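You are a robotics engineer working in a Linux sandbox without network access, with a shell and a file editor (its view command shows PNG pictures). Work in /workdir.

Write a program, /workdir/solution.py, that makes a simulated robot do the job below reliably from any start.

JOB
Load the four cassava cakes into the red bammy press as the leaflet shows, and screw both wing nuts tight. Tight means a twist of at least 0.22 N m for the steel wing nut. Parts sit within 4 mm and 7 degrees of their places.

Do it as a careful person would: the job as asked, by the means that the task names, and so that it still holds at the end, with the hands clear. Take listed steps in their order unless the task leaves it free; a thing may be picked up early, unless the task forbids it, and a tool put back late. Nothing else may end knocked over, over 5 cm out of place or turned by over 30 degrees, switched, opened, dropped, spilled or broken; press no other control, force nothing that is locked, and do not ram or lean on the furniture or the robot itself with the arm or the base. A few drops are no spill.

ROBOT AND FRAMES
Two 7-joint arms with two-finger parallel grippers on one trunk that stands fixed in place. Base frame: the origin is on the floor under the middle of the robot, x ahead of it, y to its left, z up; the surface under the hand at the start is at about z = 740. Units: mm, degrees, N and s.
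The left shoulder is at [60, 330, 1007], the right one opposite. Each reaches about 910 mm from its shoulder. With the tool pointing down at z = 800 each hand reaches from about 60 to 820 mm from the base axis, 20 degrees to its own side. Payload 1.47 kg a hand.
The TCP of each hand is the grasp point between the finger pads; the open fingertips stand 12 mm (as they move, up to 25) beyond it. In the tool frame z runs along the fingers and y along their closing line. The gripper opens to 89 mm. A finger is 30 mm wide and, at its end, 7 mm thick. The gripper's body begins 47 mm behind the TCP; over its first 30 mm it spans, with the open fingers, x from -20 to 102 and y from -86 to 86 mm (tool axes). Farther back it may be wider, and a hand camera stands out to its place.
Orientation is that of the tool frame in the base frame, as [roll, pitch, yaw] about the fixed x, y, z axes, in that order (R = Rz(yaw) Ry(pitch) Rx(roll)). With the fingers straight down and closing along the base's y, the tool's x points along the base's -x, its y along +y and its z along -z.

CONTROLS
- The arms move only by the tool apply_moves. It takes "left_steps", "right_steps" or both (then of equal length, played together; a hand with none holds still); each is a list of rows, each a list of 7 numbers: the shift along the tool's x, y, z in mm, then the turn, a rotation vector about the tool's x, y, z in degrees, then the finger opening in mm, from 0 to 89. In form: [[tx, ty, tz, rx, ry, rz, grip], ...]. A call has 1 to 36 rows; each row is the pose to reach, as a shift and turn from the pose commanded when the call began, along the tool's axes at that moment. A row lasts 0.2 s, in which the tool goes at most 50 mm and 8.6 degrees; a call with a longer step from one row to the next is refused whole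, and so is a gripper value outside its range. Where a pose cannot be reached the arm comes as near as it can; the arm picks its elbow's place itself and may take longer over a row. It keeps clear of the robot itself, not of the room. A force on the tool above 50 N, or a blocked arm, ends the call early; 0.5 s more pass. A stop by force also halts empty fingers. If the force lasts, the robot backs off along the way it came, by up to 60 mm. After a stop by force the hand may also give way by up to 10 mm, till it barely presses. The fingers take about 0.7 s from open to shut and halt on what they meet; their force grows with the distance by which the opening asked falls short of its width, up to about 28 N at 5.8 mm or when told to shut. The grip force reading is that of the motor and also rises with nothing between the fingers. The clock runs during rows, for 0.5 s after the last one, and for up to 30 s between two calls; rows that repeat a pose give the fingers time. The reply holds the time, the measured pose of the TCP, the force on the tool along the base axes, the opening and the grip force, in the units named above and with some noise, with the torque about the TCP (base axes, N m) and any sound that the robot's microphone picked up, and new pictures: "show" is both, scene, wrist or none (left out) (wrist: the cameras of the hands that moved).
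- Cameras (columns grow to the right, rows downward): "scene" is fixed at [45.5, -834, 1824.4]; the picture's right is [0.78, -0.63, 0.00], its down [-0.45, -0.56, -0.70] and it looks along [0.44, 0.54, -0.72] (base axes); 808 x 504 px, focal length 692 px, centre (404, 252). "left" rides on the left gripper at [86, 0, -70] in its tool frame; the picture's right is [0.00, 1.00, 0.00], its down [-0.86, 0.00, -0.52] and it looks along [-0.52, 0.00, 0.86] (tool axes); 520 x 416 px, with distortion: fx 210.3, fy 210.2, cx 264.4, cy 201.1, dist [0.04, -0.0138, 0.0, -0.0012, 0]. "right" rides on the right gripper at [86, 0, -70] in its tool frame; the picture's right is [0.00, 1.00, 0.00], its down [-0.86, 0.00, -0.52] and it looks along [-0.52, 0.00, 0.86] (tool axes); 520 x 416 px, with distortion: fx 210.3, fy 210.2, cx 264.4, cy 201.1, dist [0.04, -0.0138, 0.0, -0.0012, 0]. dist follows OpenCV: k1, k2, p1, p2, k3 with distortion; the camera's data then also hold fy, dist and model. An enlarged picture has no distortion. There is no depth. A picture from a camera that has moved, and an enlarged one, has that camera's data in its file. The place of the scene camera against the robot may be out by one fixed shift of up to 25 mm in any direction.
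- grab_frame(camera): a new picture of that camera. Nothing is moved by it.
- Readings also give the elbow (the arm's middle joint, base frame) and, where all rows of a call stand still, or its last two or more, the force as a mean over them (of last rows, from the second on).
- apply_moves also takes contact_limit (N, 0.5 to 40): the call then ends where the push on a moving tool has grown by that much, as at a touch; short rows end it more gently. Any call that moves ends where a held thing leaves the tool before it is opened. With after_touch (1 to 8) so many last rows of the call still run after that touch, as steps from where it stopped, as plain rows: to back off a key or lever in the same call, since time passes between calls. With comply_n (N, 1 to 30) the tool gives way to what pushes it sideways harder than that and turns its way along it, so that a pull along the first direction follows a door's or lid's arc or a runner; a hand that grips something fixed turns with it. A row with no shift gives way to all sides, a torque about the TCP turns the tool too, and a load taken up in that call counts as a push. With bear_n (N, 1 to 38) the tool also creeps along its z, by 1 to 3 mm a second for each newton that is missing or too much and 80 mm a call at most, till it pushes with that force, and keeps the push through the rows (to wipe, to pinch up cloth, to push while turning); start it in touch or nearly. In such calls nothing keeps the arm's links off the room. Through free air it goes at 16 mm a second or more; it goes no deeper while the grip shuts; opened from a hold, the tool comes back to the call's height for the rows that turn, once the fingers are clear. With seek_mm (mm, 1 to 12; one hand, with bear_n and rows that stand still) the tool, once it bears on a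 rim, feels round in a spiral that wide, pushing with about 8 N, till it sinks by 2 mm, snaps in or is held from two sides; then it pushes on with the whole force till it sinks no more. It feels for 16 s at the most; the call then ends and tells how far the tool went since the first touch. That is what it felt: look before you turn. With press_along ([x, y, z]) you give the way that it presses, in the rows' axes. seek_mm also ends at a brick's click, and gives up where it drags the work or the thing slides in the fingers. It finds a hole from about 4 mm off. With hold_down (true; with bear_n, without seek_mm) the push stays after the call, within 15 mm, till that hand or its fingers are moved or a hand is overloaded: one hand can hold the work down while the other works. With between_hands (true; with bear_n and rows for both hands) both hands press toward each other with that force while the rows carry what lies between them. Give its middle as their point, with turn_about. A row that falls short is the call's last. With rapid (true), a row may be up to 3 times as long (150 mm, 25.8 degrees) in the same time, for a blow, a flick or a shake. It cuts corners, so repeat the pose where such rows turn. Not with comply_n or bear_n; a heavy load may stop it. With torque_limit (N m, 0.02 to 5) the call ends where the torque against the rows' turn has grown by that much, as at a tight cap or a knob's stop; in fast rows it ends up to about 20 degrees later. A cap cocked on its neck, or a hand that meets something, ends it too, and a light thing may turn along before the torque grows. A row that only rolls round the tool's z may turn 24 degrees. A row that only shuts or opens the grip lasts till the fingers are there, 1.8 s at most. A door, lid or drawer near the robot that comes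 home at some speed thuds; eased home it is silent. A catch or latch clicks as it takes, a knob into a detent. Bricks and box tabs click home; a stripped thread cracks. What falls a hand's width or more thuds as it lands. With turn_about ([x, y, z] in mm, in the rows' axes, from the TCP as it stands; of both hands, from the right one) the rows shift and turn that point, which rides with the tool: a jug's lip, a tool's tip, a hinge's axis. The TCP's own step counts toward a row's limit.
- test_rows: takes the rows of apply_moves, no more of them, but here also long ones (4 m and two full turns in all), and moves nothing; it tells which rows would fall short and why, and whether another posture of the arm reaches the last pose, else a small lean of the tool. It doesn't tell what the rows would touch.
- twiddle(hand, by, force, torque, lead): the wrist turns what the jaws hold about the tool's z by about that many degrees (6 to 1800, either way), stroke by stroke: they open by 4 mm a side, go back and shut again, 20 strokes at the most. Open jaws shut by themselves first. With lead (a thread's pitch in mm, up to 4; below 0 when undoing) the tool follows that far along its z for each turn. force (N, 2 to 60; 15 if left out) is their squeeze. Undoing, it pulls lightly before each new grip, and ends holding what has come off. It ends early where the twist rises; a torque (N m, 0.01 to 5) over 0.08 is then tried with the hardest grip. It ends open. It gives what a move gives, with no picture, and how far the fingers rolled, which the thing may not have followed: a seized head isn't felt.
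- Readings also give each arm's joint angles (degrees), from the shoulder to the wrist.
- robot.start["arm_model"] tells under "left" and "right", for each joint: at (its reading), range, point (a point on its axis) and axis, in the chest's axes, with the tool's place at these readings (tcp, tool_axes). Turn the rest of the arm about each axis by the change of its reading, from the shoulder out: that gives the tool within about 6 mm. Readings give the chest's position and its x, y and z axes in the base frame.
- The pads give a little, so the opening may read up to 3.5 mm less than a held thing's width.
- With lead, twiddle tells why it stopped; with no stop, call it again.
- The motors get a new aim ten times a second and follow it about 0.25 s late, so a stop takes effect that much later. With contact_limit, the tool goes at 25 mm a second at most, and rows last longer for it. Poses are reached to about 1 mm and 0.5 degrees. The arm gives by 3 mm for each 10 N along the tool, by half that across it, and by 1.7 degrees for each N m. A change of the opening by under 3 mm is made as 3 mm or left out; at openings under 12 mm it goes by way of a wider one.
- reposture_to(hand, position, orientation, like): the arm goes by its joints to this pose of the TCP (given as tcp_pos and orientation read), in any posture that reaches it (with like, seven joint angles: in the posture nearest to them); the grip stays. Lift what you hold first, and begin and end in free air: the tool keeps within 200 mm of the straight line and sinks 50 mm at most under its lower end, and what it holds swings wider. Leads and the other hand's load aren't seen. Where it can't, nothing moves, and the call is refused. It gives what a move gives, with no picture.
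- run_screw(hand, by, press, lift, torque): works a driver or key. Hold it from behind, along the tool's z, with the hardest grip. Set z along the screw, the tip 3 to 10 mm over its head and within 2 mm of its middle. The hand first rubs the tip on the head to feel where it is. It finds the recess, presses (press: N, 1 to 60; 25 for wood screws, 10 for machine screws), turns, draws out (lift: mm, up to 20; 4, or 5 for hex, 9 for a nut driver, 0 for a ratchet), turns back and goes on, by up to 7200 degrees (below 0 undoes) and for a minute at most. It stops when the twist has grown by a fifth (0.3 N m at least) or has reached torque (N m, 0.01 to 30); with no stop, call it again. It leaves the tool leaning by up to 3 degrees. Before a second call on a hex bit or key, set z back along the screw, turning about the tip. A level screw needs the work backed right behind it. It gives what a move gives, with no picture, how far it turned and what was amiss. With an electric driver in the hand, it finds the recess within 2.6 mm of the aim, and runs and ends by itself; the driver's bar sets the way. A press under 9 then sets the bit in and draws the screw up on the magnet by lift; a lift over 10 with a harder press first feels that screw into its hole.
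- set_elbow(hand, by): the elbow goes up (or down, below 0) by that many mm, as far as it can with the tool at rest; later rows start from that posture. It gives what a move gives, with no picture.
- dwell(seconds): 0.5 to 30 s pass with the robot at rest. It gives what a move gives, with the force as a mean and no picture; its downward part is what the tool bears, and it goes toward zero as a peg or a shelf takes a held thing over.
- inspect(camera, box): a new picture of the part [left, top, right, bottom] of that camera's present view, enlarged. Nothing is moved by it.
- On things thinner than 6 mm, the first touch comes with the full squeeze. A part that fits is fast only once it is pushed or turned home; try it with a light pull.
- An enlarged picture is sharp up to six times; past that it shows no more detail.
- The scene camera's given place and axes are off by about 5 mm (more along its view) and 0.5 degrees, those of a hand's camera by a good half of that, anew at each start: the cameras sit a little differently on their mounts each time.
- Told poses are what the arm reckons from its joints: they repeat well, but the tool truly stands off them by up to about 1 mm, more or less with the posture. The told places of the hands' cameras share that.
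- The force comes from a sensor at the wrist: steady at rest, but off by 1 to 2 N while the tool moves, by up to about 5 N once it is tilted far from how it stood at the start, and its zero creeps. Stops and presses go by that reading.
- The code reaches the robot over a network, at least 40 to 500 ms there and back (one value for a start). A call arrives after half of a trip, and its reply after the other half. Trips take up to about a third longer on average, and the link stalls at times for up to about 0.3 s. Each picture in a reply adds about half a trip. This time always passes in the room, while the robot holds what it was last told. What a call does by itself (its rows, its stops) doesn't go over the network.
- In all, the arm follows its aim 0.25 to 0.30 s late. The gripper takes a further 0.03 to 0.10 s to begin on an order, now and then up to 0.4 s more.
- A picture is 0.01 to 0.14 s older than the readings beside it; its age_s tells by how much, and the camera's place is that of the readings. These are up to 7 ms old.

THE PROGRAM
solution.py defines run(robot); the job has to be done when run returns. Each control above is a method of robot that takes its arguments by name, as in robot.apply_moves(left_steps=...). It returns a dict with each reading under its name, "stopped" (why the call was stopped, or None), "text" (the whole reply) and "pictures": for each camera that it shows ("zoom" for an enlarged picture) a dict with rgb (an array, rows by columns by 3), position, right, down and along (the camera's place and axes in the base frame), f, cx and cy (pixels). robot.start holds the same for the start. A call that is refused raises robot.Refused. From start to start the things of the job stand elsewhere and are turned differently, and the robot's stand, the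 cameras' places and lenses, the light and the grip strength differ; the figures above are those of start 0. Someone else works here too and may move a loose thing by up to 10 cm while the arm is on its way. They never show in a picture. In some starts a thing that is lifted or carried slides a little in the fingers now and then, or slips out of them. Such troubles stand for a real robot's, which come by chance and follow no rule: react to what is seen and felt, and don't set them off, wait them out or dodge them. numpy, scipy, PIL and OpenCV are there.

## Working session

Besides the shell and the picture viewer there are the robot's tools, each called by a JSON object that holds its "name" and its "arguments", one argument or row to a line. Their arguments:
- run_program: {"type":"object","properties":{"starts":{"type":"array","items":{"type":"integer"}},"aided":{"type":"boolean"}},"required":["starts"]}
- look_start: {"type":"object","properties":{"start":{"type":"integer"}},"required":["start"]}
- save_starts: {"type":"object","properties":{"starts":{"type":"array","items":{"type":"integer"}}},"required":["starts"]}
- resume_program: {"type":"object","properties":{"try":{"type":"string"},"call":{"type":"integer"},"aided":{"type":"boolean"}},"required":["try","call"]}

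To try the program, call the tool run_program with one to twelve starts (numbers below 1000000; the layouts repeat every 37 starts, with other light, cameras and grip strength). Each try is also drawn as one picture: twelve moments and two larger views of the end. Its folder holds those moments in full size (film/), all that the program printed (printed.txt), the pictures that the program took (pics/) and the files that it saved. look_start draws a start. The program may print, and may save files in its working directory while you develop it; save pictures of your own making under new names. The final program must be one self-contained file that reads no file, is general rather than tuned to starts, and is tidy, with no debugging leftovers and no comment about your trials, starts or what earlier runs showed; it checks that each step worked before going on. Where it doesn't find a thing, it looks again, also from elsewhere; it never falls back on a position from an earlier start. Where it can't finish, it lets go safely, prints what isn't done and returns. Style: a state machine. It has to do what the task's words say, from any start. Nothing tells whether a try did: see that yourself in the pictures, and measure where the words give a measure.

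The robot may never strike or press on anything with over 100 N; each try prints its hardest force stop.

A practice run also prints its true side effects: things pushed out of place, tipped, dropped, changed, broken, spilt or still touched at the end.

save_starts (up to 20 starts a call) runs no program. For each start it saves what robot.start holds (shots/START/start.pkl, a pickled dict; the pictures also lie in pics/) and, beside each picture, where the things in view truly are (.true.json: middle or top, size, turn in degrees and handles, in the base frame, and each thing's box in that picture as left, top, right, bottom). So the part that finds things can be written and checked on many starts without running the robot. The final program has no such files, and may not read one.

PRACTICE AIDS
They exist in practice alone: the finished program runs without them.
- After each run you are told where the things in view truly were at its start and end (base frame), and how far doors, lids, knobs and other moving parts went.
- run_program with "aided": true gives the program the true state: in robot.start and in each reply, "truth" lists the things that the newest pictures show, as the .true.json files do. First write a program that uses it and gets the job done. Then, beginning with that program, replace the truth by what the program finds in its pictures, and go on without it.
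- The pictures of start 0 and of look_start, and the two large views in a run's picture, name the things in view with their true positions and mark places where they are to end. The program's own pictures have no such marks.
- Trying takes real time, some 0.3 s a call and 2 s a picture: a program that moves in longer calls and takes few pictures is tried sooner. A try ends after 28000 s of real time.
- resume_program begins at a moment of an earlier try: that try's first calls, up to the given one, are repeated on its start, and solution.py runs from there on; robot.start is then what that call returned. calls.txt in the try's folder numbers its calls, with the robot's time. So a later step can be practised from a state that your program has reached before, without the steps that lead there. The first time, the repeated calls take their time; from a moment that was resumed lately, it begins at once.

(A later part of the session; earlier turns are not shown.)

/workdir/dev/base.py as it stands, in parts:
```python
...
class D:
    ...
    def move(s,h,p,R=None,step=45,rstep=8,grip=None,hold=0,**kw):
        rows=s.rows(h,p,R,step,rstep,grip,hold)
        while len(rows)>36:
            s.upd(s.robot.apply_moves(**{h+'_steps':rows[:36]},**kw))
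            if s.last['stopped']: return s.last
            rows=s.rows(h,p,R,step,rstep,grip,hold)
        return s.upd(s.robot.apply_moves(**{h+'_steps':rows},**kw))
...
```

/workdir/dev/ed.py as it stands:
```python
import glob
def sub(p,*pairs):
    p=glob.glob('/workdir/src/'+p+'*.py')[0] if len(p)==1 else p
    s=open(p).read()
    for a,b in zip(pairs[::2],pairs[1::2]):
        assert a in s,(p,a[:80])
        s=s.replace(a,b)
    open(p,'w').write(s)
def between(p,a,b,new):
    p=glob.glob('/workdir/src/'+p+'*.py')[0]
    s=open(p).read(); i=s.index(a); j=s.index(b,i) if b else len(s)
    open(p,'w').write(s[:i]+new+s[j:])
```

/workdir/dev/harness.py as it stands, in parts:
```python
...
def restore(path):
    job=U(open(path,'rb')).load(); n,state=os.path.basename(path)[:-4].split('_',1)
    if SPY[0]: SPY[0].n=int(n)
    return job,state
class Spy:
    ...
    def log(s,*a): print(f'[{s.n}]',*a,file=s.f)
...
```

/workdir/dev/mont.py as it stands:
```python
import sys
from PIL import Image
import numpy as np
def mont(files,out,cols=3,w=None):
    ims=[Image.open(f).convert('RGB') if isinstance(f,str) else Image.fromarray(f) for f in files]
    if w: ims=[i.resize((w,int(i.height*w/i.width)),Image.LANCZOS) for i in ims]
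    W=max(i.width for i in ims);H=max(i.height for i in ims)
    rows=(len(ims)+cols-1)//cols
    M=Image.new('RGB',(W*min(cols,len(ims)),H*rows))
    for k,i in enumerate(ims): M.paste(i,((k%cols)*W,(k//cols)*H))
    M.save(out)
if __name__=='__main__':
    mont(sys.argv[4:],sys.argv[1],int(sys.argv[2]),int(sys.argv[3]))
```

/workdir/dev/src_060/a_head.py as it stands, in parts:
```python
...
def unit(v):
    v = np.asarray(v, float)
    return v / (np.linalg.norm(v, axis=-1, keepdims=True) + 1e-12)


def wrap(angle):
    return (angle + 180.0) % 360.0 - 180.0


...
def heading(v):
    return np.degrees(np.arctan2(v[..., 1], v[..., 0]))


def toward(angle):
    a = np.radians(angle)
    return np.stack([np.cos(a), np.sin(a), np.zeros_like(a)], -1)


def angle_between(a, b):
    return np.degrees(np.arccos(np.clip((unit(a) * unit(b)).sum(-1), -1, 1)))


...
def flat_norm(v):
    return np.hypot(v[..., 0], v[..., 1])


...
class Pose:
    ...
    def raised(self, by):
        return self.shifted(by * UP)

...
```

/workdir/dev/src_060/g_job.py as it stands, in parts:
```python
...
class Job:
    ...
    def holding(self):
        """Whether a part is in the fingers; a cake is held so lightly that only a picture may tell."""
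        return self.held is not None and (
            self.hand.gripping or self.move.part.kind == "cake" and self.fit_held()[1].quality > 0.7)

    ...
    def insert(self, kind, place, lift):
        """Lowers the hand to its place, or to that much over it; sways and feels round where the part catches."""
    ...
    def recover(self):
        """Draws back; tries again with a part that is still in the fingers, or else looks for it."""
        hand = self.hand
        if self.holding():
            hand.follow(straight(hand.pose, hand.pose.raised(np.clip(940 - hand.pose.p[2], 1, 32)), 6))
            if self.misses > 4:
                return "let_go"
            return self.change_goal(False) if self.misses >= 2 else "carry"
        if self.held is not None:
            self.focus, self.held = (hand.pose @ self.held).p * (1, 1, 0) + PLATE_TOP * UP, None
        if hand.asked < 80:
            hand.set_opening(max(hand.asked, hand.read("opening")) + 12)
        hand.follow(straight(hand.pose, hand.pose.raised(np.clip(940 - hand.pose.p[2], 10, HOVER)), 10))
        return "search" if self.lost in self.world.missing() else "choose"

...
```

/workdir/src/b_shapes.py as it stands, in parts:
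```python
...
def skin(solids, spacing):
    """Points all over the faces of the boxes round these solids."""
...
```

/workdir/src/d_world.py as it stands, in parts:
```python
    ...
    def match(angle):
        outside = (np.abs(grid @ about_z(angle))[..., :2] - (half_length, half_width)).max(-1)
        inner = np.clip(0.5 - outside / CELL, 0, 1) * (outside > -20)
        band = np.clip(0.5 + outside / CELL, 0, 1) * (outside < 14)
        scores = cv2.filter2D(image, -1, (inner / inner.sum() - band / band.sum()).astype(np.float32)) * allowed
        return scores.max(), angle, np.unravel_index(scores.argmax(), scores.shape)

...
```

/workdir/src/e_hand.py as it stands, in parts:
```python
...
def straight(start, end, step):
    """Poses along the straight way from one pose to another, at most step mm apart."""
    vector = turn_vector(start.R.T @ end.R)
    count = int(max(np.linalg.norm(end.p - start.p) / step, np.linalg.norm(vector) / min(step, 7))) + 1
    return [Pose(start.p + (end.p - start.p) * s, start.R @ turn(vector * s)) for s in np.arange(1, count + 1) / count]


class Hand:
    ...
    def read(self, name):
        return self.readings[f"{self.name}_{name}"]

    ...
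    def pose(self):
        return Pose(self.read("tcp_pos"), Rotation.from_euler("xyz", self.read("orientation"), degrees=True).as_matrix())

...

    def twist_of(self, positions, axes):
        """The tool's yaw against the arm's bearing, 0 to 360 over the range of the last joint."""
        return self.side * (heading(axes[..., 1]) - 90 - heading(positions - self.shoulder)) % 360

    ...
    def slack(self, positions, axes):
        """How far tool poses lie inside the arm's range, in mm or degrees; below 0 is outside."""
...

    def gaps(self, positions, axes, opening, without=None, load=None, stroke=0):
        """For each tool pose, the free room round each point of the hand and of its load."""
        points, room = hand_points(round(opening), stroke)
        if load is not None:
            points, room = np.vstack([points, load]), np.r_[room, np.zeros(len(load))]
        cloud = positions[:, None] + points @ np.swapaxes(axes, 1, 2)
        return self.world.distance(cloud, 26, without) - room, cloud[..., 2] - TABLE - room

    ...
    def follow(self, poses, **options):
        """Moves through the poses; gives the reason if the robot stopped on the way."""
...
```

{"name": "run_program", "arguments": {
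  "starts": [8000,8003,8007,8010,8011,8016,8018,8020,8022,8030,8033,8036],
  "aided": true
}}

```text
start 8000: the program ran to its end; ended at 974 s after 444 calls; force stops 0; side effects: none; picture: runs/065_start8000/film.png
truly, at the start (base frame, mm): press ring middle [582.0, -54.0, 758.0], turned 59.0 degrees; cassava cake middle [648.0, -390.0, 755.0], turned -104.0 degrees; wooden plunger middle [813.0, 178.0, 760.0], turned -4.0 degrees; press ring middle [562.0, 115.0, 758.0], turned -162.0 degrees; cassava cake middle [629.0, -468.0, 755.0], turned -104.0 degrees; wooden plunger middle [800.0, -70.0, 760.0], turned -86.0 degrees; press ring middle [582.0, 266.0, 758.0], turned -15.0 degrees; cassava cake middle [726.0, -410.0, 755.0], turned -104.0 degrees; wooden plunger middle [464.0, -270.0, 760.0], turned -17.0 degrees; press ring middle [676.0, 127.0, 758.0], turned -124.0 degrees; cassava cake middle [707.0, -487.0, 755.0], turned -104.0 degrees; wooden plunger middle [734.0, -255.0, 760.0], turned -78.0 degrees; press bar middle [486.0, -99.0, 749.0], turned -53.0 degrees; steel wing nut middle [778.0, 58.0, 749.0], turned -128.0 degrees; steel wing nut middle [785.0, -329.0, 751.0], turned -89.0 degrees
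truly, at the end (base frame, mm): press ring middle [665.0, -240.0, 778.0], turned 20.0 degrees; cassava cake middle [663.0, -176.0, 771.0], turned -87.0 degrees; wooden plunger middle [665.0, -109.0, 802.0], turned -24.0 degrees; press ring middle [664.0, -175.0, 778.0], turned 166.0 degrees; wooden plunger middle [666.0, -240.0, 802.0], turned -117.0 degrees; press ring middle [664.0, -43.0, 778.0], turned -39.0 degrees; cassava cake middle [665.0, -240.0, 771.0], turned -86.0 degrees; wooden plunger middle [665.0, -176.0, 802.0], turned -8.0 degrees; press ring middle [664.0, -109.0, 778.0], turned -138.0 degrees; wooden plunger middle [665.0, -43.0, 802.0], turned -58.0 degrees; press bar middle [664.0, -142.0, 831.0], turned -90.0 degrees; steel wing nut middle [664.0, -294.0, 851.0], turned -102.0 degrees; steel wing nut middle [664.0, 12.0, 851.0], turned -91.0 degrees; leaflet middle [962.0, -141.0, 873.0], turned -90.0 degrees
The press is loaded and both nuts are tight.
real 1128 985 calls 444

start 8003: the program ran to its end; ended at 1031 s after 488 calls; force stops 0; side effects: none; picture: runs/065_start8003/film.png
truly, at the start (base frame, mm): press ring middle [431.0, 262.0, 758.0], turned 8.0 degrees; cassava cake middle [558.0, -381.0, 755.0], turned -114.0 degrees; wooden plunger middle [799.0, 136.0, 760.0], turned 165.0 degrees; press ring middle [591.0, 166.0, 758.0], turned 109.0 degrees; cassava cake middle [526.0, -454.0, 755.0], turned -114.0 degrees; wooden plunger middle [685.0, -72.0, 760.0], turned -90.0 degrees; press ring middle [372.0, 52.0, 758.0], turned -40.0 degrees; cassava cake middle [632.0, -413.0, 755.0], turned -114.0 degrees; wooden plunger middle [681.0, -204.0, 760.0], turned -52.0 degrees; press ring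 middle [707.0, 74.0, 758.0], turned -95.0 degrees; cassava cake middle [599.0, -486.0, 755.0], turned -114.0 degrees; wooden plunger middle [663.0, -262.0, 760.0], turned -70.0 degrees; press bar middle [388.0, -177.0, 749.0], turned -59.0 degrees; steel wing nut middle [514.0, -105.0, 749.0], turned -6.0 degrees; steel wing nut middle [740.0, -351.0, 751.0], turned -80.0 degrees
truly, at the end (base frame, mm): press ring middle [594.0, -241.0, 778.0], turned -72.0 degrees; cassava cake middle [594.0, -41.0, 771.0], turned -80.0 degrees; wooden plunger middle [591.0, -108.0, 802.0], turned 146.0 degrees; press ring middle [592.0, -42.0, 778.0], turned 89.0 degrees; wooden plunger middle [593.0, -241.0, 802.0], turned -100.0 degrees; press ring middle [593.0, -174.0, 778.0], turned -70.0 degrees; cassava cake middle [593.0, -110.0, 771.0], turned -80.0 degrees; wooden plunger middle [591.0, -42.0, 802.0], turned -33.0 degrees; press ring middle [592.0, -108.0, 778.0], turned -116.0 degrees; wooden plunger middle [594.0, -174.0, 802.0], turned -62.0 degrees; press bar middle [592.0, -142.0, 831.0], turned -90.0 degrees; steel wing nut middle [593.0, 12.0, 851.0], turned -91.0 degrees; steel wing nut middle [593.0, -294.0, 851.0], turned 18.0 degrees; leaflet middle [894.0, -140.0, 873.0], turned -91.0 degrees; blue enamel tray middle [579.0, -433.0, 746.0], turned -114.0 degrees
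The press is loaded and both nuts are tight.
real 1131 1006 calls 488

start 8007: the program ran to its end; ended at 1019 s after 487 calls; force stops 0; side effects: none; picture: runs/065_start8007/film.png
truly, at the start (base frame, mm): press ring middle [528.0, 76.0, 758.0], turned 132.0 degrees; cassava cake middle [599.0, -589.0, 755.0], turned -115.0 degrees; wooden plunger middle [530.0, -78.0, 760.0], turned 97.0 degrees; press ring middle [603.0, 32.0, 758.0], turned -97.0 degrees; cassava cake middle [564.0, -661.0, 755.0], turned -115.0 degrees; wooden plunger middle [702.0, 74.0, 760.0], turned 50.0 degrees; press ring middle [792.0, 121.0, 758.0], turned -175.0 degrees; cassava cake middle [671.0, -623.0, 755.0], turned -115.0 degrees; wooden plunger middle [724.0, -343.0, 760.0], turned -87.0 degrees; press ring middle [691.0, -87.0, 758.0], turned -115.0 degrees; cassava cake middle [637.0, -695.0, 755.0], turned -115.0 degrees; wooden plunger middle [663.0, -390.0, 760.0], turned -117.0 degrees; press bar middle [447.0, -274.0, 749.0], turned -96.0 degrees; steel wing nut middle [659.0, -163.0, 749.0], turned 64.0 degrees; steel wing nut middle [683.0, -467.0, 751.0], turned -77.0 degrees
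truly, at the end (base frame, mm): press ring middle [594.0, -250.0, 778.0], turned 101.0 degrees; wooden plunger middle [595.0, -381.0, 802.0], turned 67.0 degrees; press ring middle [595.0, -316.0, 778.0], turned -122.0 degrees; wooden plunger middle [594.0, -184.0, 802.0], turned 30.0 degrees; press ring middle [594.0, -184.0, 778.0], turned -165.0 degrees; wooden plunger middle [595.0, -250.0, 802.0], turned -79.0 degrees; press ring middle [594.0, -381.0, 778.0], turned -147.0 degrees; wooden plunger middle [596.0, -316.0, 802.0], turned -108.0 degrees; press bar middle [593.0, -283.0, 831.0], turned -90.0 degrees; steel wing nut middle [593.0, -130.0, 851.0], turned -78.0 degrees; steel wing nut middle [593.0, -436.0, 851.0], turned 40.0 degrees; leaflet middle [892.0, -283.0, 873.0], turned -90.0 degrees
Step 'fetch' did not work out: the fingers missed the cake
The press is loaded and both nuts are tight.
real 1148 1021 calls 487

start 8010: the program ran to its end; ended at 997 s after 450 calls; force stops 0; side effects: none; picture: runs/065_start8010/film.png
truly, at the start (base frame, mm): press ring middle [466.0, 146.0, 758.0], turned 145.0 degrees; cassava cake middle [531.0, -504.0, 755.0], turned -72.0 degrees; wooden plunger middle [634.0, 148.0, 760.0], turned 153.0 degrees; press ring middle [585.0, 25.0, 758.0], turned -99.0 degrees; cassava cake middle [555.0, -581.0, 755.0], turned -72.0 degrees; wooden plunger middle [700.0, -94.0, 760.0], turned -70.0 degrees; press ring middle [733.0, 14.0, 758.0], turned -43.0 degrees; cassava cake middle [607.0, -480.0, 755.0], turned -72.0 degrees; wooden plunger middle [669.0, -182.0, 760.0], turned -86.0 degrees; press ring middle [762.0, 111.0, 758.0], turned 3.0 degrees; cassava cake middle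 [631.0, -556.0, 755.0], turned -72.0 degrees; wooden plunger middle [689.0, -341.0, 760.0], turned -78.0 degrees; press bar middle [406.0, -250.0, 749.0], turned -87.0 degrees; steel wing nut middle [489.0, -67.0, 749.0], turned -31.0 degrees; steel wing nut middle [734.0, -418.0, 751.0], turned -61.0 degrees
truly, at the end (base frame, mm): press ring middle [593.0, -245.0, 778.0], turned 105.0 degrees; cassava cake middle [594.0, -113.0, 771.0], turned -31.0 degrees; wooden plunger middle [594.0, -115.0, 802.0], turned 134.0 degrees; press ring middle [592.0, -179.0, 778.0], turned -120.0 degrees; wooden plunger middle [593.0, -309.0, 802.0], turned -90.0 degrees; press ring middle [593.0, -310.0, 778.0], turned -105.0 degrees; cassava cake middle [594.0, -179.0, 771.0], turned -33.0 degrees; wooden plunger middle [593.0, -179.0, 802.0], turned -85.0 degrees; press ring middle [594.0, -114.0, 778.0], turned -57.0 degrees; cassava cake middle [593.0, -246.0, 771.0], turned -43.0 degrees; wooden plunger middle [593.0, -244.0, 802.0], turned -67.0 degrees; press bar middle [593.0, -213.0, 831.0], turned -90.0 degrees; steel wing nut middle [593.0, -59.0, 851.0], turned -179.0 degrees; steel wing nut middle [593.0, -365.0, 851.0], turned -57.0 degrees; leaflet middle [892.0, -206.0, 873.0], turned -91.0 degrees
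The press is loaded and both nuts are tight.
real 1166 1043 calls 450

start 8011: the program ran to its end; ended at 1281 s after 497 calls; force stops 0; side effects: none; picture: runs/065_start8011/film.png
truly, at the start (base frame, mm): press ring middle [469.0, 89.0, 758.0], turned 125.0 degrees; cassava cake middle [604.0, -401.0, 755.0], turned -58.0 degrees; wooden plunger middle [726.0, 69.0, 760.0], turned -142.0 degrees; press ring middle [432.0, 170.0, 758.0], turned 104.0 degrees; cassava cake middle [647.0, -468.0, 755.0], turned -58.0 degrees; wooden plunger middle [727.0, -47.0, 760.0], turned -113.0 degrees; press ring middle [664.0, 232.0, 758.0], turned 172.0 degrees; cassava cake middle [672.0, -358.0, 755.0], turned -58.0 degrees; wooden plunger middle [756.0, -126.0, 760.0], turned -85.0 degrees; press ring middle [602.0, 121.0, 758.0], turned -101.0 degrees; cassava cake middle [715.0, -426.0, 755.0], turned -58.0 degrees; wooden plunger middle [435.0, -325.0, 760.0], turned -106.0 degrees; press bar middle [528.0, -106.0, 749.0], turned -90.0 degrees; steel wing nut middle [762.0, 174.0, 749.0], turned -82.0 degrees; steel wing nut middle [723.0, -251.0, 749.0], turned 140.0 degrees
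truly, at the end (base frame, mm): press ring middle [628.0, -140.0, 778.0], turned 95.0 degrees; wooden plunger middle [631.0, -6.0, 802.0], turned -153.0 degrees; press ring middle [630.0, -205.0, 778.0], turned 63.0 degrees; wooden plunger middle [630.0, -73.0, 802.0], turned -114.0 degrees; press ring middle [630.0, -7.0, 778.0], turned 151.0 degrees; cassava cake middle [627.0, -141.0, 771.0], turned -43.0 degrees; wooden plunger middle [629.0, -140.0, 802.0], turned -85.0 degrees; press ring middle [629.0, -73.0, 778.0], turned -121.0 degrees; cassava cake middle [629.0, -204.0, 771.0], turned -36.0 degrees; wooden plunger middle [631.0, -205.0, 802.0], turned -95.0 degrees; press bar middle [628.0, -105.0, 831.0], turned -90.0 degrees; steel wing nut middle [628.0, 47.0, 851.0], turned -116.0 degrees; steel wing nut middle [628.0, -259.0, 851.0], turned -157.0 degrees; leaflet middle [927.0, -106.0, 873.0], turned -90.0 degrees; blue enamel tray middle [659.0, -413.0, 746.0], turned -58.0 degrees
The press is loaded and both nuts are tight.
real 1368 1222 calls 497

start 8016: the program ran to its end; ended at 1013 s after 479 calls; force stops 0; side effects: none; picture: runs/065_start8016/film.png
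truly, at the start (base frame, mm): press ring middle [626.0, 76.0, 758.0], turned -134.0 degrees; cassava cake middle [551.0, -521.0, 755.0], turned -85.0 degrees; wooden plunger middle [516.0, 42.0, 760.0], turned -4.0 degrees; press ring middle [681.0, -7.0, 758.0], turned -40.0 degrees; cassava cake middle [558.0, -601.0, 755.0], turned -85.0 degrees; wooden plunger middle [670.0, -168.0, 760.0], turned -117.0 degrees; press ring middle [712.0, 150.0, 758.0], turned -155.0 degrees; cassava cake middle [631.0, -514.0, 755.0], turned -85.0 degrees; wooden plunger middle [663.0, -273.0, 760.0], turned -100.0 degrees; press ring middle [634.0, 215.0, 758.0], turned 175.0 degrees; cassava cake middle [638.0, -594.0, 755.0], turned -85.0 degrees; wooden plunger middle [675.0, -362.0, 760.0], turned -90.0 degrees; press bar middle [455.0, -238.0, 749.0], turned -64.0 degrees; steel wing nut middle [749.0, 72.0, 749.0], turned 129.0 degrees; steel wing nut middle [709.0, -429.0, 751.0], turned -95.0 degrees
truly, at the end (base frame, mm): press ring middle [593.0, -311.0, 778.0], turned 175.0 degrees; wooden plunger middle [592.0, -310.0, 802.0], turned -45.0 degrees; press ring middle [592.0, -245.0, 778.0], turned -91.0 degrees; wooden plunger middle [593.0, -115.0, 802.0], turned -127.0 degrees; press ring middle [593.0, -178.0, 778.0], turned 178.0 degrees; wooden plunger middle [595.0, -178.0, 802.0], turned -91.0 degrees; press ring middle [593.0, -114.0, 778.0], turned 146.0 degrees; wooden plunger middle [592.0, -245.0, 802.0], turned -77.0 degrees; press bar middle [593.0, -213.0, 831.0], turned -90.0 degrees; steel wing nut middle [593.0, -59.0, 851.0], turned -6.0 degrees; steel wing nut middle [593.0, -365.0, 851.0], turned 6.0 degrees; leaflet middle [892.0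, -212.0, 873.0], turned -90.0 degrees
The press is loaded and both nuts are tight.
real 1168 1026 calls 479

start 8018: the program ran to its end; ended at 845 s after 361 calls; force stops 0; side effects: none; picture: runs/065_start8018/film.png
truly, at the start (base frame, mm): press ring middle [622.0, 154.0, 758.0], turned 35.0 degrees; cassava cake middle [607.0, -588.0, 755.0], turned -101.0 degrees; wooden plunger middle [464.0, -14.0, 760.0], turned -16.0 degrees; press ring middle [674.0, -64.0, 758.0], turned -36.0 degrees; cassava cake middle [592.0, -666.0, 755.0], turned -101.0 degrees; wooden plunger middle [683.0, -247.0, 760.0], turned -93.0 degrees; press ring middle [391.0, 63.0, 758.0], turned 136.0 degrees; cassava cake middle [686.0, -603.0, 755.0], turned -101.0 degrees; wooden plunger middle [671.0, -346.0, 760.0], turned -101.0 degrees; press ring middle [545.0, 36.0, 758.0], turned 153.0 degrees; cassava cake middle [670.0, -682.0, 755.0], turned -101.0 degrees; wooden plunger middle [707.0, -406.0, 760.0], turned -78.0 degrees; press bar middle [467.0, -245.0, 749.0], turned -105.0 degrees; steel wing nut middle [591.0, -37.0, 749.0], turned 123.0 degrees; steel wing nut middle [534.0, -477.0, 749.0], turned 52.0 degrees
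truly, at the end (base frame, mm): press ring middle [593.0, -184.0, 778.0], turned 33.0 degrees; wooden plunger middle [595.0, -249.0, 802.0], turned -47.0 degrees; press ring middle [594.0, -315.0, 778.0], turned -50.0 degrees; wooden plunger middle [593.0, -183.0, 802.0], turned -84.0 degrees; press ring middle [594.0, -249.0, 778.0], turned 91.0 degrees; wooden plunger middle [595.0, -382.0, 802.0], turned -90.0 degrees; press ring middle [594.0, -382.0, 778.0], turned 113.0 degrees; wooden plunger middle [594.0, -315.0, 802.0], turned -68.0 degrees; press bar middle [593.0, -284.0, 831.0], turned -90.0 degrees; steel wing nut middle [593.0, -436.0, 858.0], turned 60.0 degrees; steel wing nut middle [515.0, -443.0, 748.0], turned 26.0 degrees; blue enamel tray middle [639.0, -635.0, 746.0], turned -101.0 degrees
Step 'carry' did not work out: stopped in row 5 (right hand): the held thing left the tool; the commanded pose is now the measured one
Step 'carry' did not work out: the right arm has no free way
Step 'carry' did not work out: the right arm has no free way
Step 'carry' did not work out: the right arm has no free way
Step 'carry' did not work out: the right arm has no free way
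Step 'carry' did not work out: the right arm has no free way
Step 'carry' did not work out: the right arm has no free way
Step 'carry' did not work out: the right arm has no free way
Step 'carry' did not work out: the right arm has no free way
Step 'carry' did not work out: the right arm has no free way
Step 'carry' did not work out: the right arm has no free way
Step 'carry' did not work out: the right arm has no free way
Step 'carry' did not work out: the right arm has no free way
Step 'carry' did not work out: the right arm has no free way
Step 'carry' did not work out: the right arm has no free way
Step 'carry' did not work out: the right arm has no free way
Step 'carry' did not work out: the right arm has no free way
Step 'carry' did not work out: the right arm has no free way
Step 'carry' did not work out: the right arm has no free way
Step 'carry' did not work out: the right arm has no free way
Step 'carry' did not work out: the right arm has no free way
Step 'carry' did not work out: the right arm has no free way
Step 'carry' did not work out: the right arm has no free way
Step 'carry' did not work out: the right arm has no free way
Step 'carry' did not work out: the right arm has no free way
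Step 'carry' did not work out: the right arm has no free way
Not done: nut 2 is not in its place; nut 1 is not down and tight; nut 2 is not down and tight.
real 1003 806 calls 361

start 8020: the program ran to its end; ended at 1019 s after 448 calls; force stops 0; side effects: none; picture: runs/065_start8020/film.png
truly, at the start (base frame, mm): press ring middle [425.0, 64.0, 758.0], turned 3.0 degrees; cassava cake middle [555.0, -454.0, 755.0], turned -83.0 degrees; wooden plunger middle [755.0, 161.0, 760.0], turned -115.0 degrees; press ring middle [529.0, 133.0, 758.0], turned 163.0 degrees; cassava cake middle [564.0, -533.0, 755.0], turned -83.0 degrees; wooden plunger middle [469.0, -25.0, 760.0], turned 13.0 degrees; press ring middle [671.0, 182.0, 758.0], turned 55.0 degrees; cassava cake middle [634.0, -444.0, 755.0], turned -83.0 degrees; wooden plunger middle [667.0, -178.0, 760.0], turned -116.0 degrees; press ring middle [712.0, 255.0, 758.0], turned -50.0 degrees; cassava cake middle [644.0, -524.0, 755.0], turned -83.0 degrees; wooden plunger middle [400.0, -282.0, 760.0], turned 55.0 degrees; press bar middle [405.0, -126.0, 749.0], turned 138.0 degrees; steel wing nut middle [695.0, 86.0, 749.0], turned -95.0 degrees; steel wing nut middle [702.0, -341.0, 751.0], turned -96.0 degrees
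truly, at the end (base frame, mm): press ring middle [594.0, -240.0, 778.0], turned -36.0 degrees; wooden plunger middle [594.0, -43.0, 802.0], turned -135.0 degrees; press ring middle [594.0, -174.0, 778.0], turned 135.0 degrees; wooden plunger middle [594.0, -241.0, 802.0], turned -8.0 degrees; press ring middle [593.0, -43.0, 778.0], turned 36.0 degrees; wooden plunger middle [594.0, -109.0, 802.0], turned -106.0 degrees; press ring middle [594.0, -109.0, 778.0], turned -65.0 degrees; wooden plunger middle [595.0, -175.0, 802.0], turned 64.0 degrees; press bar middle [593.0, -141.0, 831.0], turned 90.0 degrees; steel wing nut middle [593.0, 12.0, 851.0], turned -108.0 degrees; steel wing nut middle [593.0, -294.0, 851.0], turned -21.0 degrees; leaflet middle [878.0, -75.0, 873.0], turned -98.0 degrees
The press is loaded and both nuts are tight.
real 1180 1028 calls 448

start 8022: the program ran to its end; ended at 916 s after 464 calls; force stops 0; side effects: none; picture: runs/065_start8022/film.png
truly, at the start (base frame, mm): press ring middle [572.0, 121.0, 758.0], turned -143.0 degrees; cassava cake middle [585.0, -500.0, 755.0], turned -78.0 degrees; wooden plunger middle [696.0, -71.0, 760.0], turned -67.0 degrees; press ring middle [359.0, -10.0, 758.0], turned 99.0 degrees; cassava cake middle [602.0, -578.0, 755.0], turned -78.0 degrees; wooden plunger middle [741.0, -155.0, 760.0], turned -63.0 degrees; press ring middle [688.0, 107.0, 758.0], turned 131.0 degrees; cassava cake middle [663.0, -483.0, 755.0], turned -78.0 degrees; wooden plunger middle [696.0, -228.0, 760.0], turned -65.0 degrees; press ring middle [617.0, 3.0, 758.0], turned -118.0 degrees; cassava cake middle [680.0, -561.0, 755.0], turned -78.0 degrees; wooden plunger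 middle [690.0, -330.0, 760.0], turned -83.0 degrees; press bar middle [479.0, -183.0, 749.0], turned -106.0 degrees; steel wing nut middle [507.0, 168.0, 749.0], turned -97.0 degrees; steel wing nut middle [732.0, -409.0, 751.0], turned -98.0 degrees
truly, at the end (base frame, mm): press ring middle [592.0, -311.0, 778.0], turned 177.0 degrees; cassava cake middle [593.0, -311.0, 771.0], turned -61.0 degrees; wooden plunger middle [593.0, -311.0, 802.0], turned -86.0 degrees; press ring middle [592.0, -179.0, 778.0], turned 68.0 degrees; cassava cake middle [594.0, -112.0, 771.0], turned -43.0 degrees; wooden plunger middle [591.0, -178.0, 802.0], turned -63.0 degrees; press ring middle [593.0, -112.0, 778.0], turned 111.0 degrees; cassava cake middle [593.0, -178.0, 771.0], turned -44.0 degrees; wooden plunger middle [592.0, -246.0, 802.0], turned -66.0 degrees; press ring middle [593.0, -246.0, 778.0], turned -138.0 degrees; cassava cake middle [594.0, -245.0, 771.0], turned -55.0 degrees; wooden plunger middle [593.0, -111.0, 802.0], turned -63.0 degrees; press bar middle [592.0, -213.0, 831.0], turned -90.0 degrees; steel wing nut middle [593.0, -365.0, 851.0], turned -138.0 degrees; steel wing nut middle [593.0, -59.0, 851.0], turned 171.0 degrees; leaflet middle [896.0, -216.0, 873.0], turned -90.0 degrees
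The press is loaded and both nuts are tight.
real 1067 958 calls 464

start 8030: the program ran to its end; ended at 1043 s after 449 calls; force stops 0; side effects: none; picture: runs/065_start8030/film.png
truly, at the start (base frame, mm): press ring middle [460.0, 217.0, 758.0], turned 165.0 degrees; cassava cake middle [597.0, -437.0, 755.0], turned -111.0 degrees; wooden plunger middle [801.0, 112.0, 760.0], turned 154.0 degrees; press ring middle [640.0, 84.0, 758.0], turned -92.0 degrees; cassava cake middle [568.0, -512.0, 755.0], turned -111.0 degrees; wooden plunger middle [546.0, 30.0, 760.0], turned -106.0 degrees; press ring middle [723.0, 225.0, 758.0], turned -168.0 degrees; cassava cake middle [671.0, -466.0, 755.0], turned -111.0 degrees; wooden plunger middle [746.0, -169.0, 760.0], turned -75.0 degrees; press ring middle [538.0, 150.0, 758.0], turned 148.0 degrees; cassava cake middle [643.0, -540.0, 755.0], turned -111.0 degrees; wooden plunger middle [786.0, -303.0, 760.0], turned -119.0 degrees; press bar middle [487.0, -240.0, 749.0], turned 83.0 degrees; steel wing nut middle [750.0, 64.0, 749.0], turned -83.0 degrees; steel wing nut middle [725.0, -348.0, 751.0], turned -85.0 degrees
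truly, at the end (base frame, mm): press ring middle [664.0, -108.0, 778.0], turned 135.0 degrees; cassava cake middle [664.0, -240.0, 771.0], turned -89.0 degrees; wooden plunger middle [664.0, -108.0, 802.0], turned 133.0 degrees; press ring middle [663.0, -174.0, 778.0], turned -113.0 degrees; wooden plunger middle [664.0, -240.0, 802.0], turned -137.0 degrees; press ring middle [663.0, -42.0, 778.0], turned 172.0 degrees; cassava cake middle [664.0, -175.0, 771.0], turned -76.0 degrees; wooden plunger middle [663.0, -173.0, 802.0], turned -75.0 degrees; press ring middle [663.0, -240.0, 778.0], turned 107.0 degrees; wooden plunger middle [664.0, -42.0, 802.0], turned -99.0 degrees; press bar middle [664.0, -142.0, 831.0], turned 90.0 degrees; steel wing nut middle [664.0, 12.0, 851.0], turned -104.0 degrees; steel wing nut middle [664.0, -294.0, 851.0], turned -38.0 degrees; leaflet middle [949.0, -127.0, 873.0], turned -87.0 degrees
The press is loaded and both nuts are tight.
real 1205 1069 calls 449

start 8033: the program ran to its end; ended at 1021 s after 477 calls; force stops 0; side effects: none; picture: runs/065_start8033/film.png
truly, at the start (base frame, mm): press ring middle [674.0, 148.0, 758.0], turned -150.0 degrees; cassava cake middle [614.0, -441.0, 755.0], turned -106.0 degrees; wooden plunger middle [703.0, -32.0, 760.0], turned -105.0 degrees; press ring middle [597.0, 107.0, 758.0], turned 2.0 degrees; cassava cake middle [592.0, -518.0, 755.0], turned -106.0 degrees; wooden plunger middle [791.0, 86.0, 760.0], turned -172.0 degrees; press ring middle [756.0, 187.0, 758.0], turned 34.0 degrees; cassava cake middle [691.0, -463.0, 755.0], turned -106.0 degrees; wooden plunger middle [535.0, -327.0, 760.0], turned 44.0 degrees; press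 ring middle [658.0, 42.0, 758.0], turned -111.0 degrees; cassava cake middle [669.0, -540.0, 755.0], turned -106.0 degrees; wooden plunger middle [439.0, -351.0, 760.0], turned 64.0 degrees; press bar middle [482.0, -95.0, 749.0], turned -88.0 degrees; steel wing nut middle [539.0, 183.0, 749.0], turned -160.0 degrees; steel wing nut middle [752.0, -376.0, 751.0], turned -67.0 degrees
truly, at the end (base frame, mm): press ring middle [629.0, -77.0, 778.0], turned -174.0 degrees; cassava cake middle [629.0, -210.0, 771.0], turned -91.0 degrees; wooden plunger middle [630.0, -211.0, 802.0], turned -115.0 degrees; press ring middle [629.0, -276.0, 778.0], turned -38.0 degrees; wooden plunger middle [629.0, -143.0, 802.0], turned 168.0 degrees; press ring middle [629.0, -142.0, 778.0], turned 2.0 degrees; cassava cake middle [628.0, -143.0, 771.0], turned -72.0 degrees; wooden plunger middle [629.0, -76.0, 802.0], turned 64.0 degrees; press ring middle [629.0, -210.0, 778.0], turned -135.0 degrees; cassava cake middle [630.0, -277.0, 771.0], turned -87.0 degrees; wooden plunger middle [630.0, -275.0, 802.0], turned 73.0 degrees; press bar middle [628.0, -177.0, 831.0], turned -90.0 degrees; steel wing nut middle [628.0, -24.0, 851.0], turned 51.0 degrees; steel wing nut middle [628.0, -330.0, 852.0], turned 126.0 degrees; leaflet middle [927.0, -177.0, 873.0], turned -90.0 degrees; blue enamel tray middle [641.0, -491.0, 746.0], turned -106.0 degrees
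The press is loaded and both nuts are tight.
real 1122 1020 calls 477

start 8036: the program ran to its end; ended at 1019 s after 448 calls; force stops 0; side effects: none; picture: runs/065_start8036/film.png
truly, at the start (base frame, mm): press ring middle [644.0, 114.0, 758.0], turned -171.0 degrees; cassava cake middle [472.0, -537.0, 755.0], turned -77.0 degrees; wooden plunger middle [669.0, -101.0, 760.0], turned -88.0 degrees; press ring middle [733.0, 9.0, 758.0], turned 136.0 degrees; cassava cake middle [490.0, -615.0, 755.0], turned -77.0 degrees; wooden plunger middle [727.0, -157.0, 760.0], turned -93.0 degrees; press ring middle [577.0, 54.0, 758.0], turned 103.0 degrees; cassava cake middle [550.0, -520.0, 755.0], turned -77.0 degrees; wooden plunger middle [685.0, -231.0, 760.0], turned -64.0 degrees; press ring middle [506.0, -15.0, 758.0], turned 161.0 degrees; cassava cake middle [568.0, -598.0, 755.0], turned -77.0 degrees; wooden plunger middle [709.0, -366.0, 760.0], turned -88.0 degrees; press bar middle [385.0, -256.0, 749.0], turned 95.0 degrees; steel wing nut middle [510.0, 136.0, 749.0], turned 161.0 degrees; steel wing nut middle [704.0, -451.0, 751.0], turned -69.0 degrees
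truly, at the end (base frame, mm): press ring middle [594.0, -114.0, 778.0], turned 170.0 degrees; wooden plunger middle [594.0, -246.0, 802.0], turned -98.0 degrees; press ring middle [593.0, -178.0, 778.0], turned 116.0 degrees; wooden plunger middle [594.0, -312.0, 802.0], turned -103.0 degrees; press ring middle [593.0, -246.0, 778.0], turned 73.0 degrees; cassava cake middle [592.0, -311.0, 771.0], turned -50.0 degrees; wooden plunger middle [594.0, -114.0, 802.0], turned -54.0 degrees; press ring middle [593.0, -311.0, 778.0], turned 137.0 degrees; wooden plunger middle [594.0, -178.0, 802.0], turned -69.0 degrees; press bar middle [593.0, -211.0, 831.0], turned 90.0 degrees; steel wing nut middle [593.0, -365.0, 851.0], turned 156.0 degrees; steel wing nut middle [593.0, -59.0, 852.0], turned -30.0 degrees; leaflet middle [892.0, -212.0, 873.0], turned -90.0 degrees
The press is loaded and both nuts are tight.
real 1148 1014 calls 448
```

```bash
cd /workdir; grep -v -E 'propped|target|in slot' runs/065_start8018/log.txt | awk '{n=substr($1,2)+0; if(n>=305) print substr($0,1,200)}' | head -75
```

```text
[305] r apply 6  t699 [506.4, -443.0, 798.7] [-180.0, 5.0, 153.4] F [-0.6, 0.2, -0.8] op 27.9 36.8 27.7 q [-27, 12, 13, 135, -8, 28, -161] 
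[305] == carry real 854
[305] # TROUBLE the right arm has no free way
[305] == recover real 854
[306] r apply 6  t702 [507.4, -442.5, 830.9] [-180.0, 5.1, 153.4] F [-0.4, 0.6, -0.5] op 27.9 36.8 26.8 q [-27, 8, 14, 134, -5, 34, -163] 
[306] # new goal None [ 453.09 -499.44  776.92] 61
[306] == carry real 857
[306] # TROUBLE the right arm has no free way
[306] == recover real 858
[307] r apply 6  t704 [506.6, -442.9, 862.5] [-180.0, 5.0, 153.4] F [0.0, -0.1, -0.8] op 27.9 36.8 27.7 q [-28, 4, 14, 133, -3, 39, -165] 
[307] # new goal None [ 453.09 -499.44  776.92] 61
[307] == carry real 860
[307] # TROUBLE the right arm has no free way
[307] == recover real 860
[308] r apply 6  t707 [506.8, -443.0, 894.2] [-180.0, 5.0, 153.4] F [-0.4, 0.1, -0.9] op 27.9 36.8 27.0 q [-28, 0, 14, 131, -2, 44, -166] 
[308] # new goal None [ 453.09 -499.44  776.92] 61
[308] == carry real 863
[308] # TROUBLE the right arm has no free way
[308] == recover real 863
[309] r apply 6  t709 [506.7, -442.7, 927.1] [-180.0, 5.1, 153.4] F [-0.1, 0.4, -0.9] op 27.9 36.8 27.7 q [-27, -2, 13, 128, -1, 50, -167] 
[309] == let_go real 866
[310] r apply 36 {'contact_limit': 3} t717 [506.5, -443.1, 819.7] [-180.0, 5.0, 153.4] F [-0.2, 0.6, -1.1] op 27.9 36.8 26.8 q [-26, 9, 12, 134, -6, 32, -163] 
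[311] r apply 18 {'contact_limit': 3} t721 [506.9, -442.5, 768.5] [-180.0, 5.0, 153.4] F [-0.7, 0.8, -1.1] op 27.9 36.8 27.2 q [-25, 17, 10, 135, -10, 24, -160] 
[311] == release real 878
[312] r apply 1  t723 [506.8, -442.5, 768.7] [-180.0, 5.0, 153.4] F [-0.3, 0.6, -0.8] op 44.9 44.9 0.0 q [-25, 17, 10, 135, -10, 24, -160] 
[313] r apply 9  t725 [506.7, -443.0, 828.7] [-180.0, 5.0, 153.4] F [-0.7, 0.8, -0.9] op 44.9 44.9 0.0 q [-27, 8, 13, 134, -5, 33, -163] 
[313] == check real 881
[314] r inspect [114, 85, 404, 317]
[314] == choose real 883
[314] # move nut right None 205 [ 513.03 -447.33  749.09] 91 tilt 5 61
[314] == fetch real 883
[315] r apply 3  t728 [507.7, -440.5, 835.4] [-180.0, 5.0, 151.9] F [-0.5, 0.6, -1.0] op 50.9 50.9 0.1 q [-26, 7, 13, 134, -5, 34, -162] 
[316] r inspect [118, 84, 398, 308]
[316] # pick shift [-0.04 -0.03  0.  ] [ 0. -1.  1.] gap 5.7
[317] r apply 3  t730 [507.1, -441.0, 808.6] [-180.0, 5.0, 151.9] F [-0.1, 0.4, -0.3] op 50.9 50.9 0.1 q [-26, 11, 12, 135, -7, 30, -160] 
[318] r apply 11 {'contact_limit': 6} t733 [506.9, -441.5, 765.9] [180.0, 5.0, 152.4] F [-0.3, 0.5, -0.7] op 50.9 50.9 0.1 q [-25, 17, 11, 135, -11, 23, -158] 
[319] r apply 3  t736 [507.1, -441.5, 766.0] [180.0, 5.0, 152.4] F [-0.4, 0.4, -0.4] op 27.9 36.8 27.6 q [-25, 17, 11, 135, -11, 23, -158] 
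[319] == carry real 891
[319] # TROUBLE the right arm has no free way
[319] == recover real 891
[320] r apply 6  t738 [507.1, -441.4, 797.8] [180.0, 5.0, 152.4] F [-0.4, 0.3, -1.1] op 27.9 36.8 26.6 q [-26, 12, 12, 135, -8, 28, -160] 
[320] == carry real 894
[320] # TROUBLE the right arm has no free way
[320] == recover real 894
[321] r apply 6  t740 [507.5, -441.6, 830.1] [180.0, 5.1, 152.3] F [-0.3, 0.3, -1.1] op 27.9 36.8 26.6 q [-27, 8, 13, 134, -5, 34, -162] 
[321] # new goal None [ 452.73 -499.24  776.92] 61
[321] == carry real 897
[321] # TROUBLE the right arm has no free way
[321] == recover real 897
[322] r apply 6  t742 [507.0, -441.4, 862.1] [180.0, 5.0, 152.4] F [-0.5, 0.2, -1.0] op 27.9 36.8 27.1 q [-27, 4, 14, 133, -3, 39, -164] 
[322] # new goal None [ 452.73 -499.24  776.92] 61
[322] == carry real 899
[322] # TROUBLE the right arm has no free way
[322] == recover real 899
[323] r apply 6  t745 [507.0, -441.5, 894.4] [180.0, 5.0, 152.4] F [-0.8, 0.3, -0.9] op 27.9 36.8 27.7 q [-27, 0, 13, 131, -2, 44, -165] 
[323] # new goal None [ 452.73 -499.24  776.92] 61
[323] == carry real 902
[323] # TROUBLE the right arm has no free way
[323] == recover real 902
[324] r apply 6  t747 [507.2, -441.8, 926.2] [180.0, 5.1, 152.4] F [-0.4, 0.2, -1.2] op 27.9 36.8 26.7 q [-27, -2, 13, 128, -1, 50, -166] 
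[324] == let_go real 905
[325] r apply 36 {'contact_limit': 3} t755 [506.7, -441.6, 818.2] [180.0, 5.0, 152.4] F [-0.6, 0.4, -0.9] op 27.9 36.8 27.0 q [-26, 9, 12, 134, -6, 32, -162] 
[326] r apply 17 {'contact_limit': 3} t759 [507.8, -441.2, 767.7] [180.0, 5.0, 152.4] F [-0.1, 0.6, -0.8] op 27.9 36.8 26.6 q [-25, 17, 10, 135, -10, 24, -158] 
[326] == release real 918
[327] r apply 1  t761 [507.7, -441.2, 767.8] [180.0, 5.0, 152.4] F [-0.4, 0.4, -0.4] op 44.9 45.1 0.0 q [-25, 17, 10, 135, -10, 24, -158] 
[328] r apply 9  t763 [507.1, -441.4, 828.5] [180.0, 5.0, 152.4] F [0.0, 0.4, -0.9] op 44.9 45.1 0.0 q [-26, 8, 13, 134, -5, 33, -162] 
[328] == check real 921
[329] r inspect [114, 86, 404, 318]
[329] == choose real 922
[329] # move nut right None 248 [ 513.83 -446.14  749.1 ] 91 tilt 5 61
[329] == fetch real 923
[330] r apply 3  t766 [508.5, -439.5, 835.9] [-180.0, 5.0, 151.4] F [-0.6, 0.0, -0.8] op 50.9 51.1 0.1 q [-26, 7, 13, 134, -5, 35, -161] 
[331] r inspect [118, 83, 398, 307]
[331] # pick shift [ 0.19 -0.02  0.  ] [-0. -1.  0.] gap 4.3
[332] r apply 3  t768 [508.0, -440.2, 807.8] [-180.0, 4.9, 151.4] F [-0.6, 0.2, -0.7] op 50.9 51.1 0.2 q [-26, 11, 12, 134, -7, 30, -159] 
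```

```bash
cd /workdir && grep -E '# move|TROUBLE|new goal' runs/065_start8018/log.txt | awk '{n=substr($1,2)+0; if(n>=255 && n<306) print substr($0,1,140)}'; cat > /tmp/t5.py <<'E'
import sys; sys.path.insert(0,'/workdir/dev')
from lib import *
job,_=harness.restore('runs/065_start8018/st/319_carry.pkl')
h=job.hand; m=job.move
goal=m.place.raised(50)
print('start',h.pose.p,h.twist,h.slack(h.pose.p,h.pose.R),'goal',goal.p,h.twist_of(goal.p,goal.R),h.slack(goal.p,goal.R), 'axis',goal.axis, h.pose.axis)
def parts(self,positions,axes):
        z = axes[..., 2]
        wrist = positions - 247 * z - self.shoulder
        outward = toward(heading(wrist))
        forearm = outward
        for _ in range(3):
            inward = unit(dot(forearm, z)[..., None] * z - forearm)
            arm = wrist + 76 * inward
            length = np.linalg.norm(arm, axis=-1)
            drop = (np.arccos(np.clip((length ** 2 + 351 ** 2 - 298 ** 2) / (2 * 351 * length), -1, 1))
                    + np.radians(12.7) - np.arcsin(arm[..., 2] / length))[..., None]
            forearm = toward(heading(arm)) * np.cos(drop) - UP * np.sin(drop)
        return np.array([638 - length, flat_norm(arm) - 190, flat_norm(wrist + self.shoulder) - 290,
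            3 * (angle_between(axes[..., 0], inward) - 10), 3 * (angle_between(z, forearm) - 18),
            angle_between(inward, outward) - 85])
for dz in (0,50,100,150,250): print(dz,parts(h,goal.raised(dz).p,goal.R),parts(h,h.pose.raised(dz).p,h.pose.R))
for p in straight(h.pose.raised(100),goal.raised(50),12): print(parts(h,p.p,p.R).round(),round(h.twist_of(p.p,p.R)))
E
python /tmp/t5.py
```

```text
[263] # move nut right 0 9 [531.2   17.79 751.4 ] 0 tilt 0 0
[282] # move nut right None 122 [ 512.59 -449.14  749.07] 84 tilt 5 61
[289] # TROUBLE the right arm has no free way
[290] # TROUBLE the right arm has no free way
[291] # new goal None [ 452.67 -499.    776.92] 61
[291] # TROUBLE the right arm has no free way
[292] # new goal None [ 452.67 -499.    776.92] 61
[292] # TROUBLE the right arm has no free way
[293] # new goal None [ 452.67 -499.    776.92] 61
[293] # TROUBLE the right arm has no free way
[299] # move nut right None 164 [ 512.61 -448.76  748.95] 91 tilt 5 61
[304] # TROUBLE the right arm has no free way
[305] # TROUBLE the right arm has no free way
start [ 507.1 -441.5  766. ] 13.584865502518 15.24860606405355 goal [ 453.38 -468.18  826.92] 0.6322539038892252 27.009415097250525 axis [-0.72  0.49 -0.48] [ 0.08 -0.04 -1.  ]
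0 [ 47.44 400.53 574.5   27.01 293.42  34.82] [273.74 174.25 361.45  19.09  15.25  89.73]
50 [ 44.99 400.43 574.5   24.35 309.15  34.92] [270.52 174.22 361.45  17.25  39.46  89.94]
100 [ 38.42 400.33 574.5   20.99 327.19  35.03] [260.64 174.21 361.45  16.04  64.51  90.04]
150 [ 27.87 400.22 574.5   16.61 347.76  35.15] [244.59 174.2  361.45  15.17  89.74  90.09]
250 [ -3.94 400.07 574.5   -1.31 403.89  35.42] [196.96 174.2  361.45  13.97 139.4   90.14]
[239. 194. 388.  -4.  89.  93.] 11
[215. 217. 414. -20. 115.  87.] 9
[192. 240. 440. -27. 140.  81.] 7
[168. 264. 465. -17. 165.  74.] 5
[145. 289. 488.  -8. 190.  68.] 4
[123. 313. 510.  -1. 214.  61.] 3
[101. 337. 530.   6. 238.  55.] 2
[ 81. 360. 548.  13. 262.  48.] 1
[ 62. 381. 562.  19. 286.  42.] 1
[ 45. 400. 575.  24. 309.  35.] 1
```

```bash
cd /workdir && python - <<'E'
import sys; sys.path.insert(0,'/workdir/dev')
from ed import *
between('e','    def twist_of(self','    def gaps(self','''    def posture(self, positions, axes):
        """For tool poses: the wrist and the forearm's end from the shoulder, the forearm's way, and the wrist's inner side."""
        z = axes[..., 2]
        wrist = positions - 247 * z - self.shoulder
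        forearm = toward(heading(wrist))
        for _ in range(3):
            inward = unit(dot(forearm, z)[..., None] * z - forearm)
            arm = wrist + 76 * inward
            length = np.linalg.norm(arm, axis=-1)
            drop = (np.arccos(np.clip((length ** 2 + 351 ** 2 - 298 ** 2) / (2 * 351 * length), -1, 1))
                    + np.radians(12.7) - np.arcsin(arm[..., 2] / length))[..., None]
            forearm = toward(heading(arm)) * np.cos(drop) - UP * np.sin(drop)
        return wrist, arm, forearm, inward

    def twist_of(self, positions, axes, joint=None):
        """The tool's yaw against the arm's bearing; like the last joint's angle, it runs from about 0 to 360."""
        if joint is None:
            inward = self.posture(positions, axes)[3]
            joint = self.side * np.degrees(np.arctan2(dot(inward, axes[..., 1]), dot(inward, axes[..., 0]))) % 360
        return joint + wrap(self.side * (heading(axes[..., 1]) - 90 - heading(positions - self.shoulder)) - joint)

    @property
    def twist(self):
        return self.twist_of(self.pose.p, self.pose.R, 180 + self.read("joint angles")[6])

    @property
    def winding(self):
        """How far the upper arm has wound out of the posture with the elbow on top."""
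        return abs(self.read("joint angles")[2])

    def slack(self, positions, axes):
        """How far tool poses lie inside the arm's range, in mm or degrees; below 0 is outside."""
        wrist, arm, forearm, inward = self.posture(positions, axes)
        return np.minimum.reduce([
            638 - np.linalg.norm(arm, axis=-1), flat_norm(arm) - 190, flat_norm(wrist + self.shoulder) - 290,
            3 * (angle_between(axes[..., 0], inward) - 10), 3 * (angle_between(axes[..., 2], forearm) - 18),
            angle_between(inward, toward(heading(wrist))) - 85])

''')
sub('g','''        if self.holding():
            hand.follow(''','''        if self.holding():
            self.planner.spoilt.append(self.move.place)
            hand.follow(''')
E
cat > /tmp/t6.py <<'E'
import sys,re; sys.path.insert(0,'/workdir/dev')
from lib import *
job,_=harness.restore('runs/065_start8018/st/319_carry.pkl')
h=job.hand; m=job.move
goal=m.place.raised(50)
print(h.twist,h.twist_of(goal.p,goal.R))
w=h.way(h.pose,goal,40,job.held(skin(m.part.shape.solids,12))); print(len(w),[round(float(h.twist_of(p.p,p.R))) for p in w[::5]],max(p.p[2] for p in w))
# model joint vs the true one over all logged poses
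H={x.name[0]:x for x in job.hands}; err=[]
for R in glob.glob('runs/065*'):
    for l in open(R+'/log.txt'):
        m=re.match(r'\[(\d+)\] ([lr]) .* t\d+ (\[.*?\]) (\[.*?\]) F .* op \S* (\S+) (\S+) q (\[.*?\])',l)
        if m and int(m[1])>6:
            h=H[m[2]]; p=np.array(eval(m[3])); A=Rotation.from_euler('xyz',eval(m[4]),degrees=True).as_matrix(); q=eval(m[7])
            inward=h.posture(p,A)[3]; j=h.side*np.degrees(np.arctan2(inward@A[:,1],inward@A[:,0]))%360
            err.append((j-(180+q[6]),h.twist_of(p,A)-h.twist_of(p,A,180+q[6]),h.side))
err=np.array(err)
for s in (1,-1): print(s,np.percentile(err[err[:,2]==s,0],[0,1,50,99,100]),np.abs(err[err[:,2]==s,1]).max())
E
python /tmp/t6.py
```

```text
13.584865502518 360.63225390388925
55 [14, 45, 76, 108, 139, 172, 203, 235, 269, 301, 334] 910.0
1 [-24.94 -14.02  -0.63  13.86  27.3 ] 5.684341886080802e-14
-1 [-42.46 -13.41  -1.3   13.92  18.87] 5.684341886080802e-14
```

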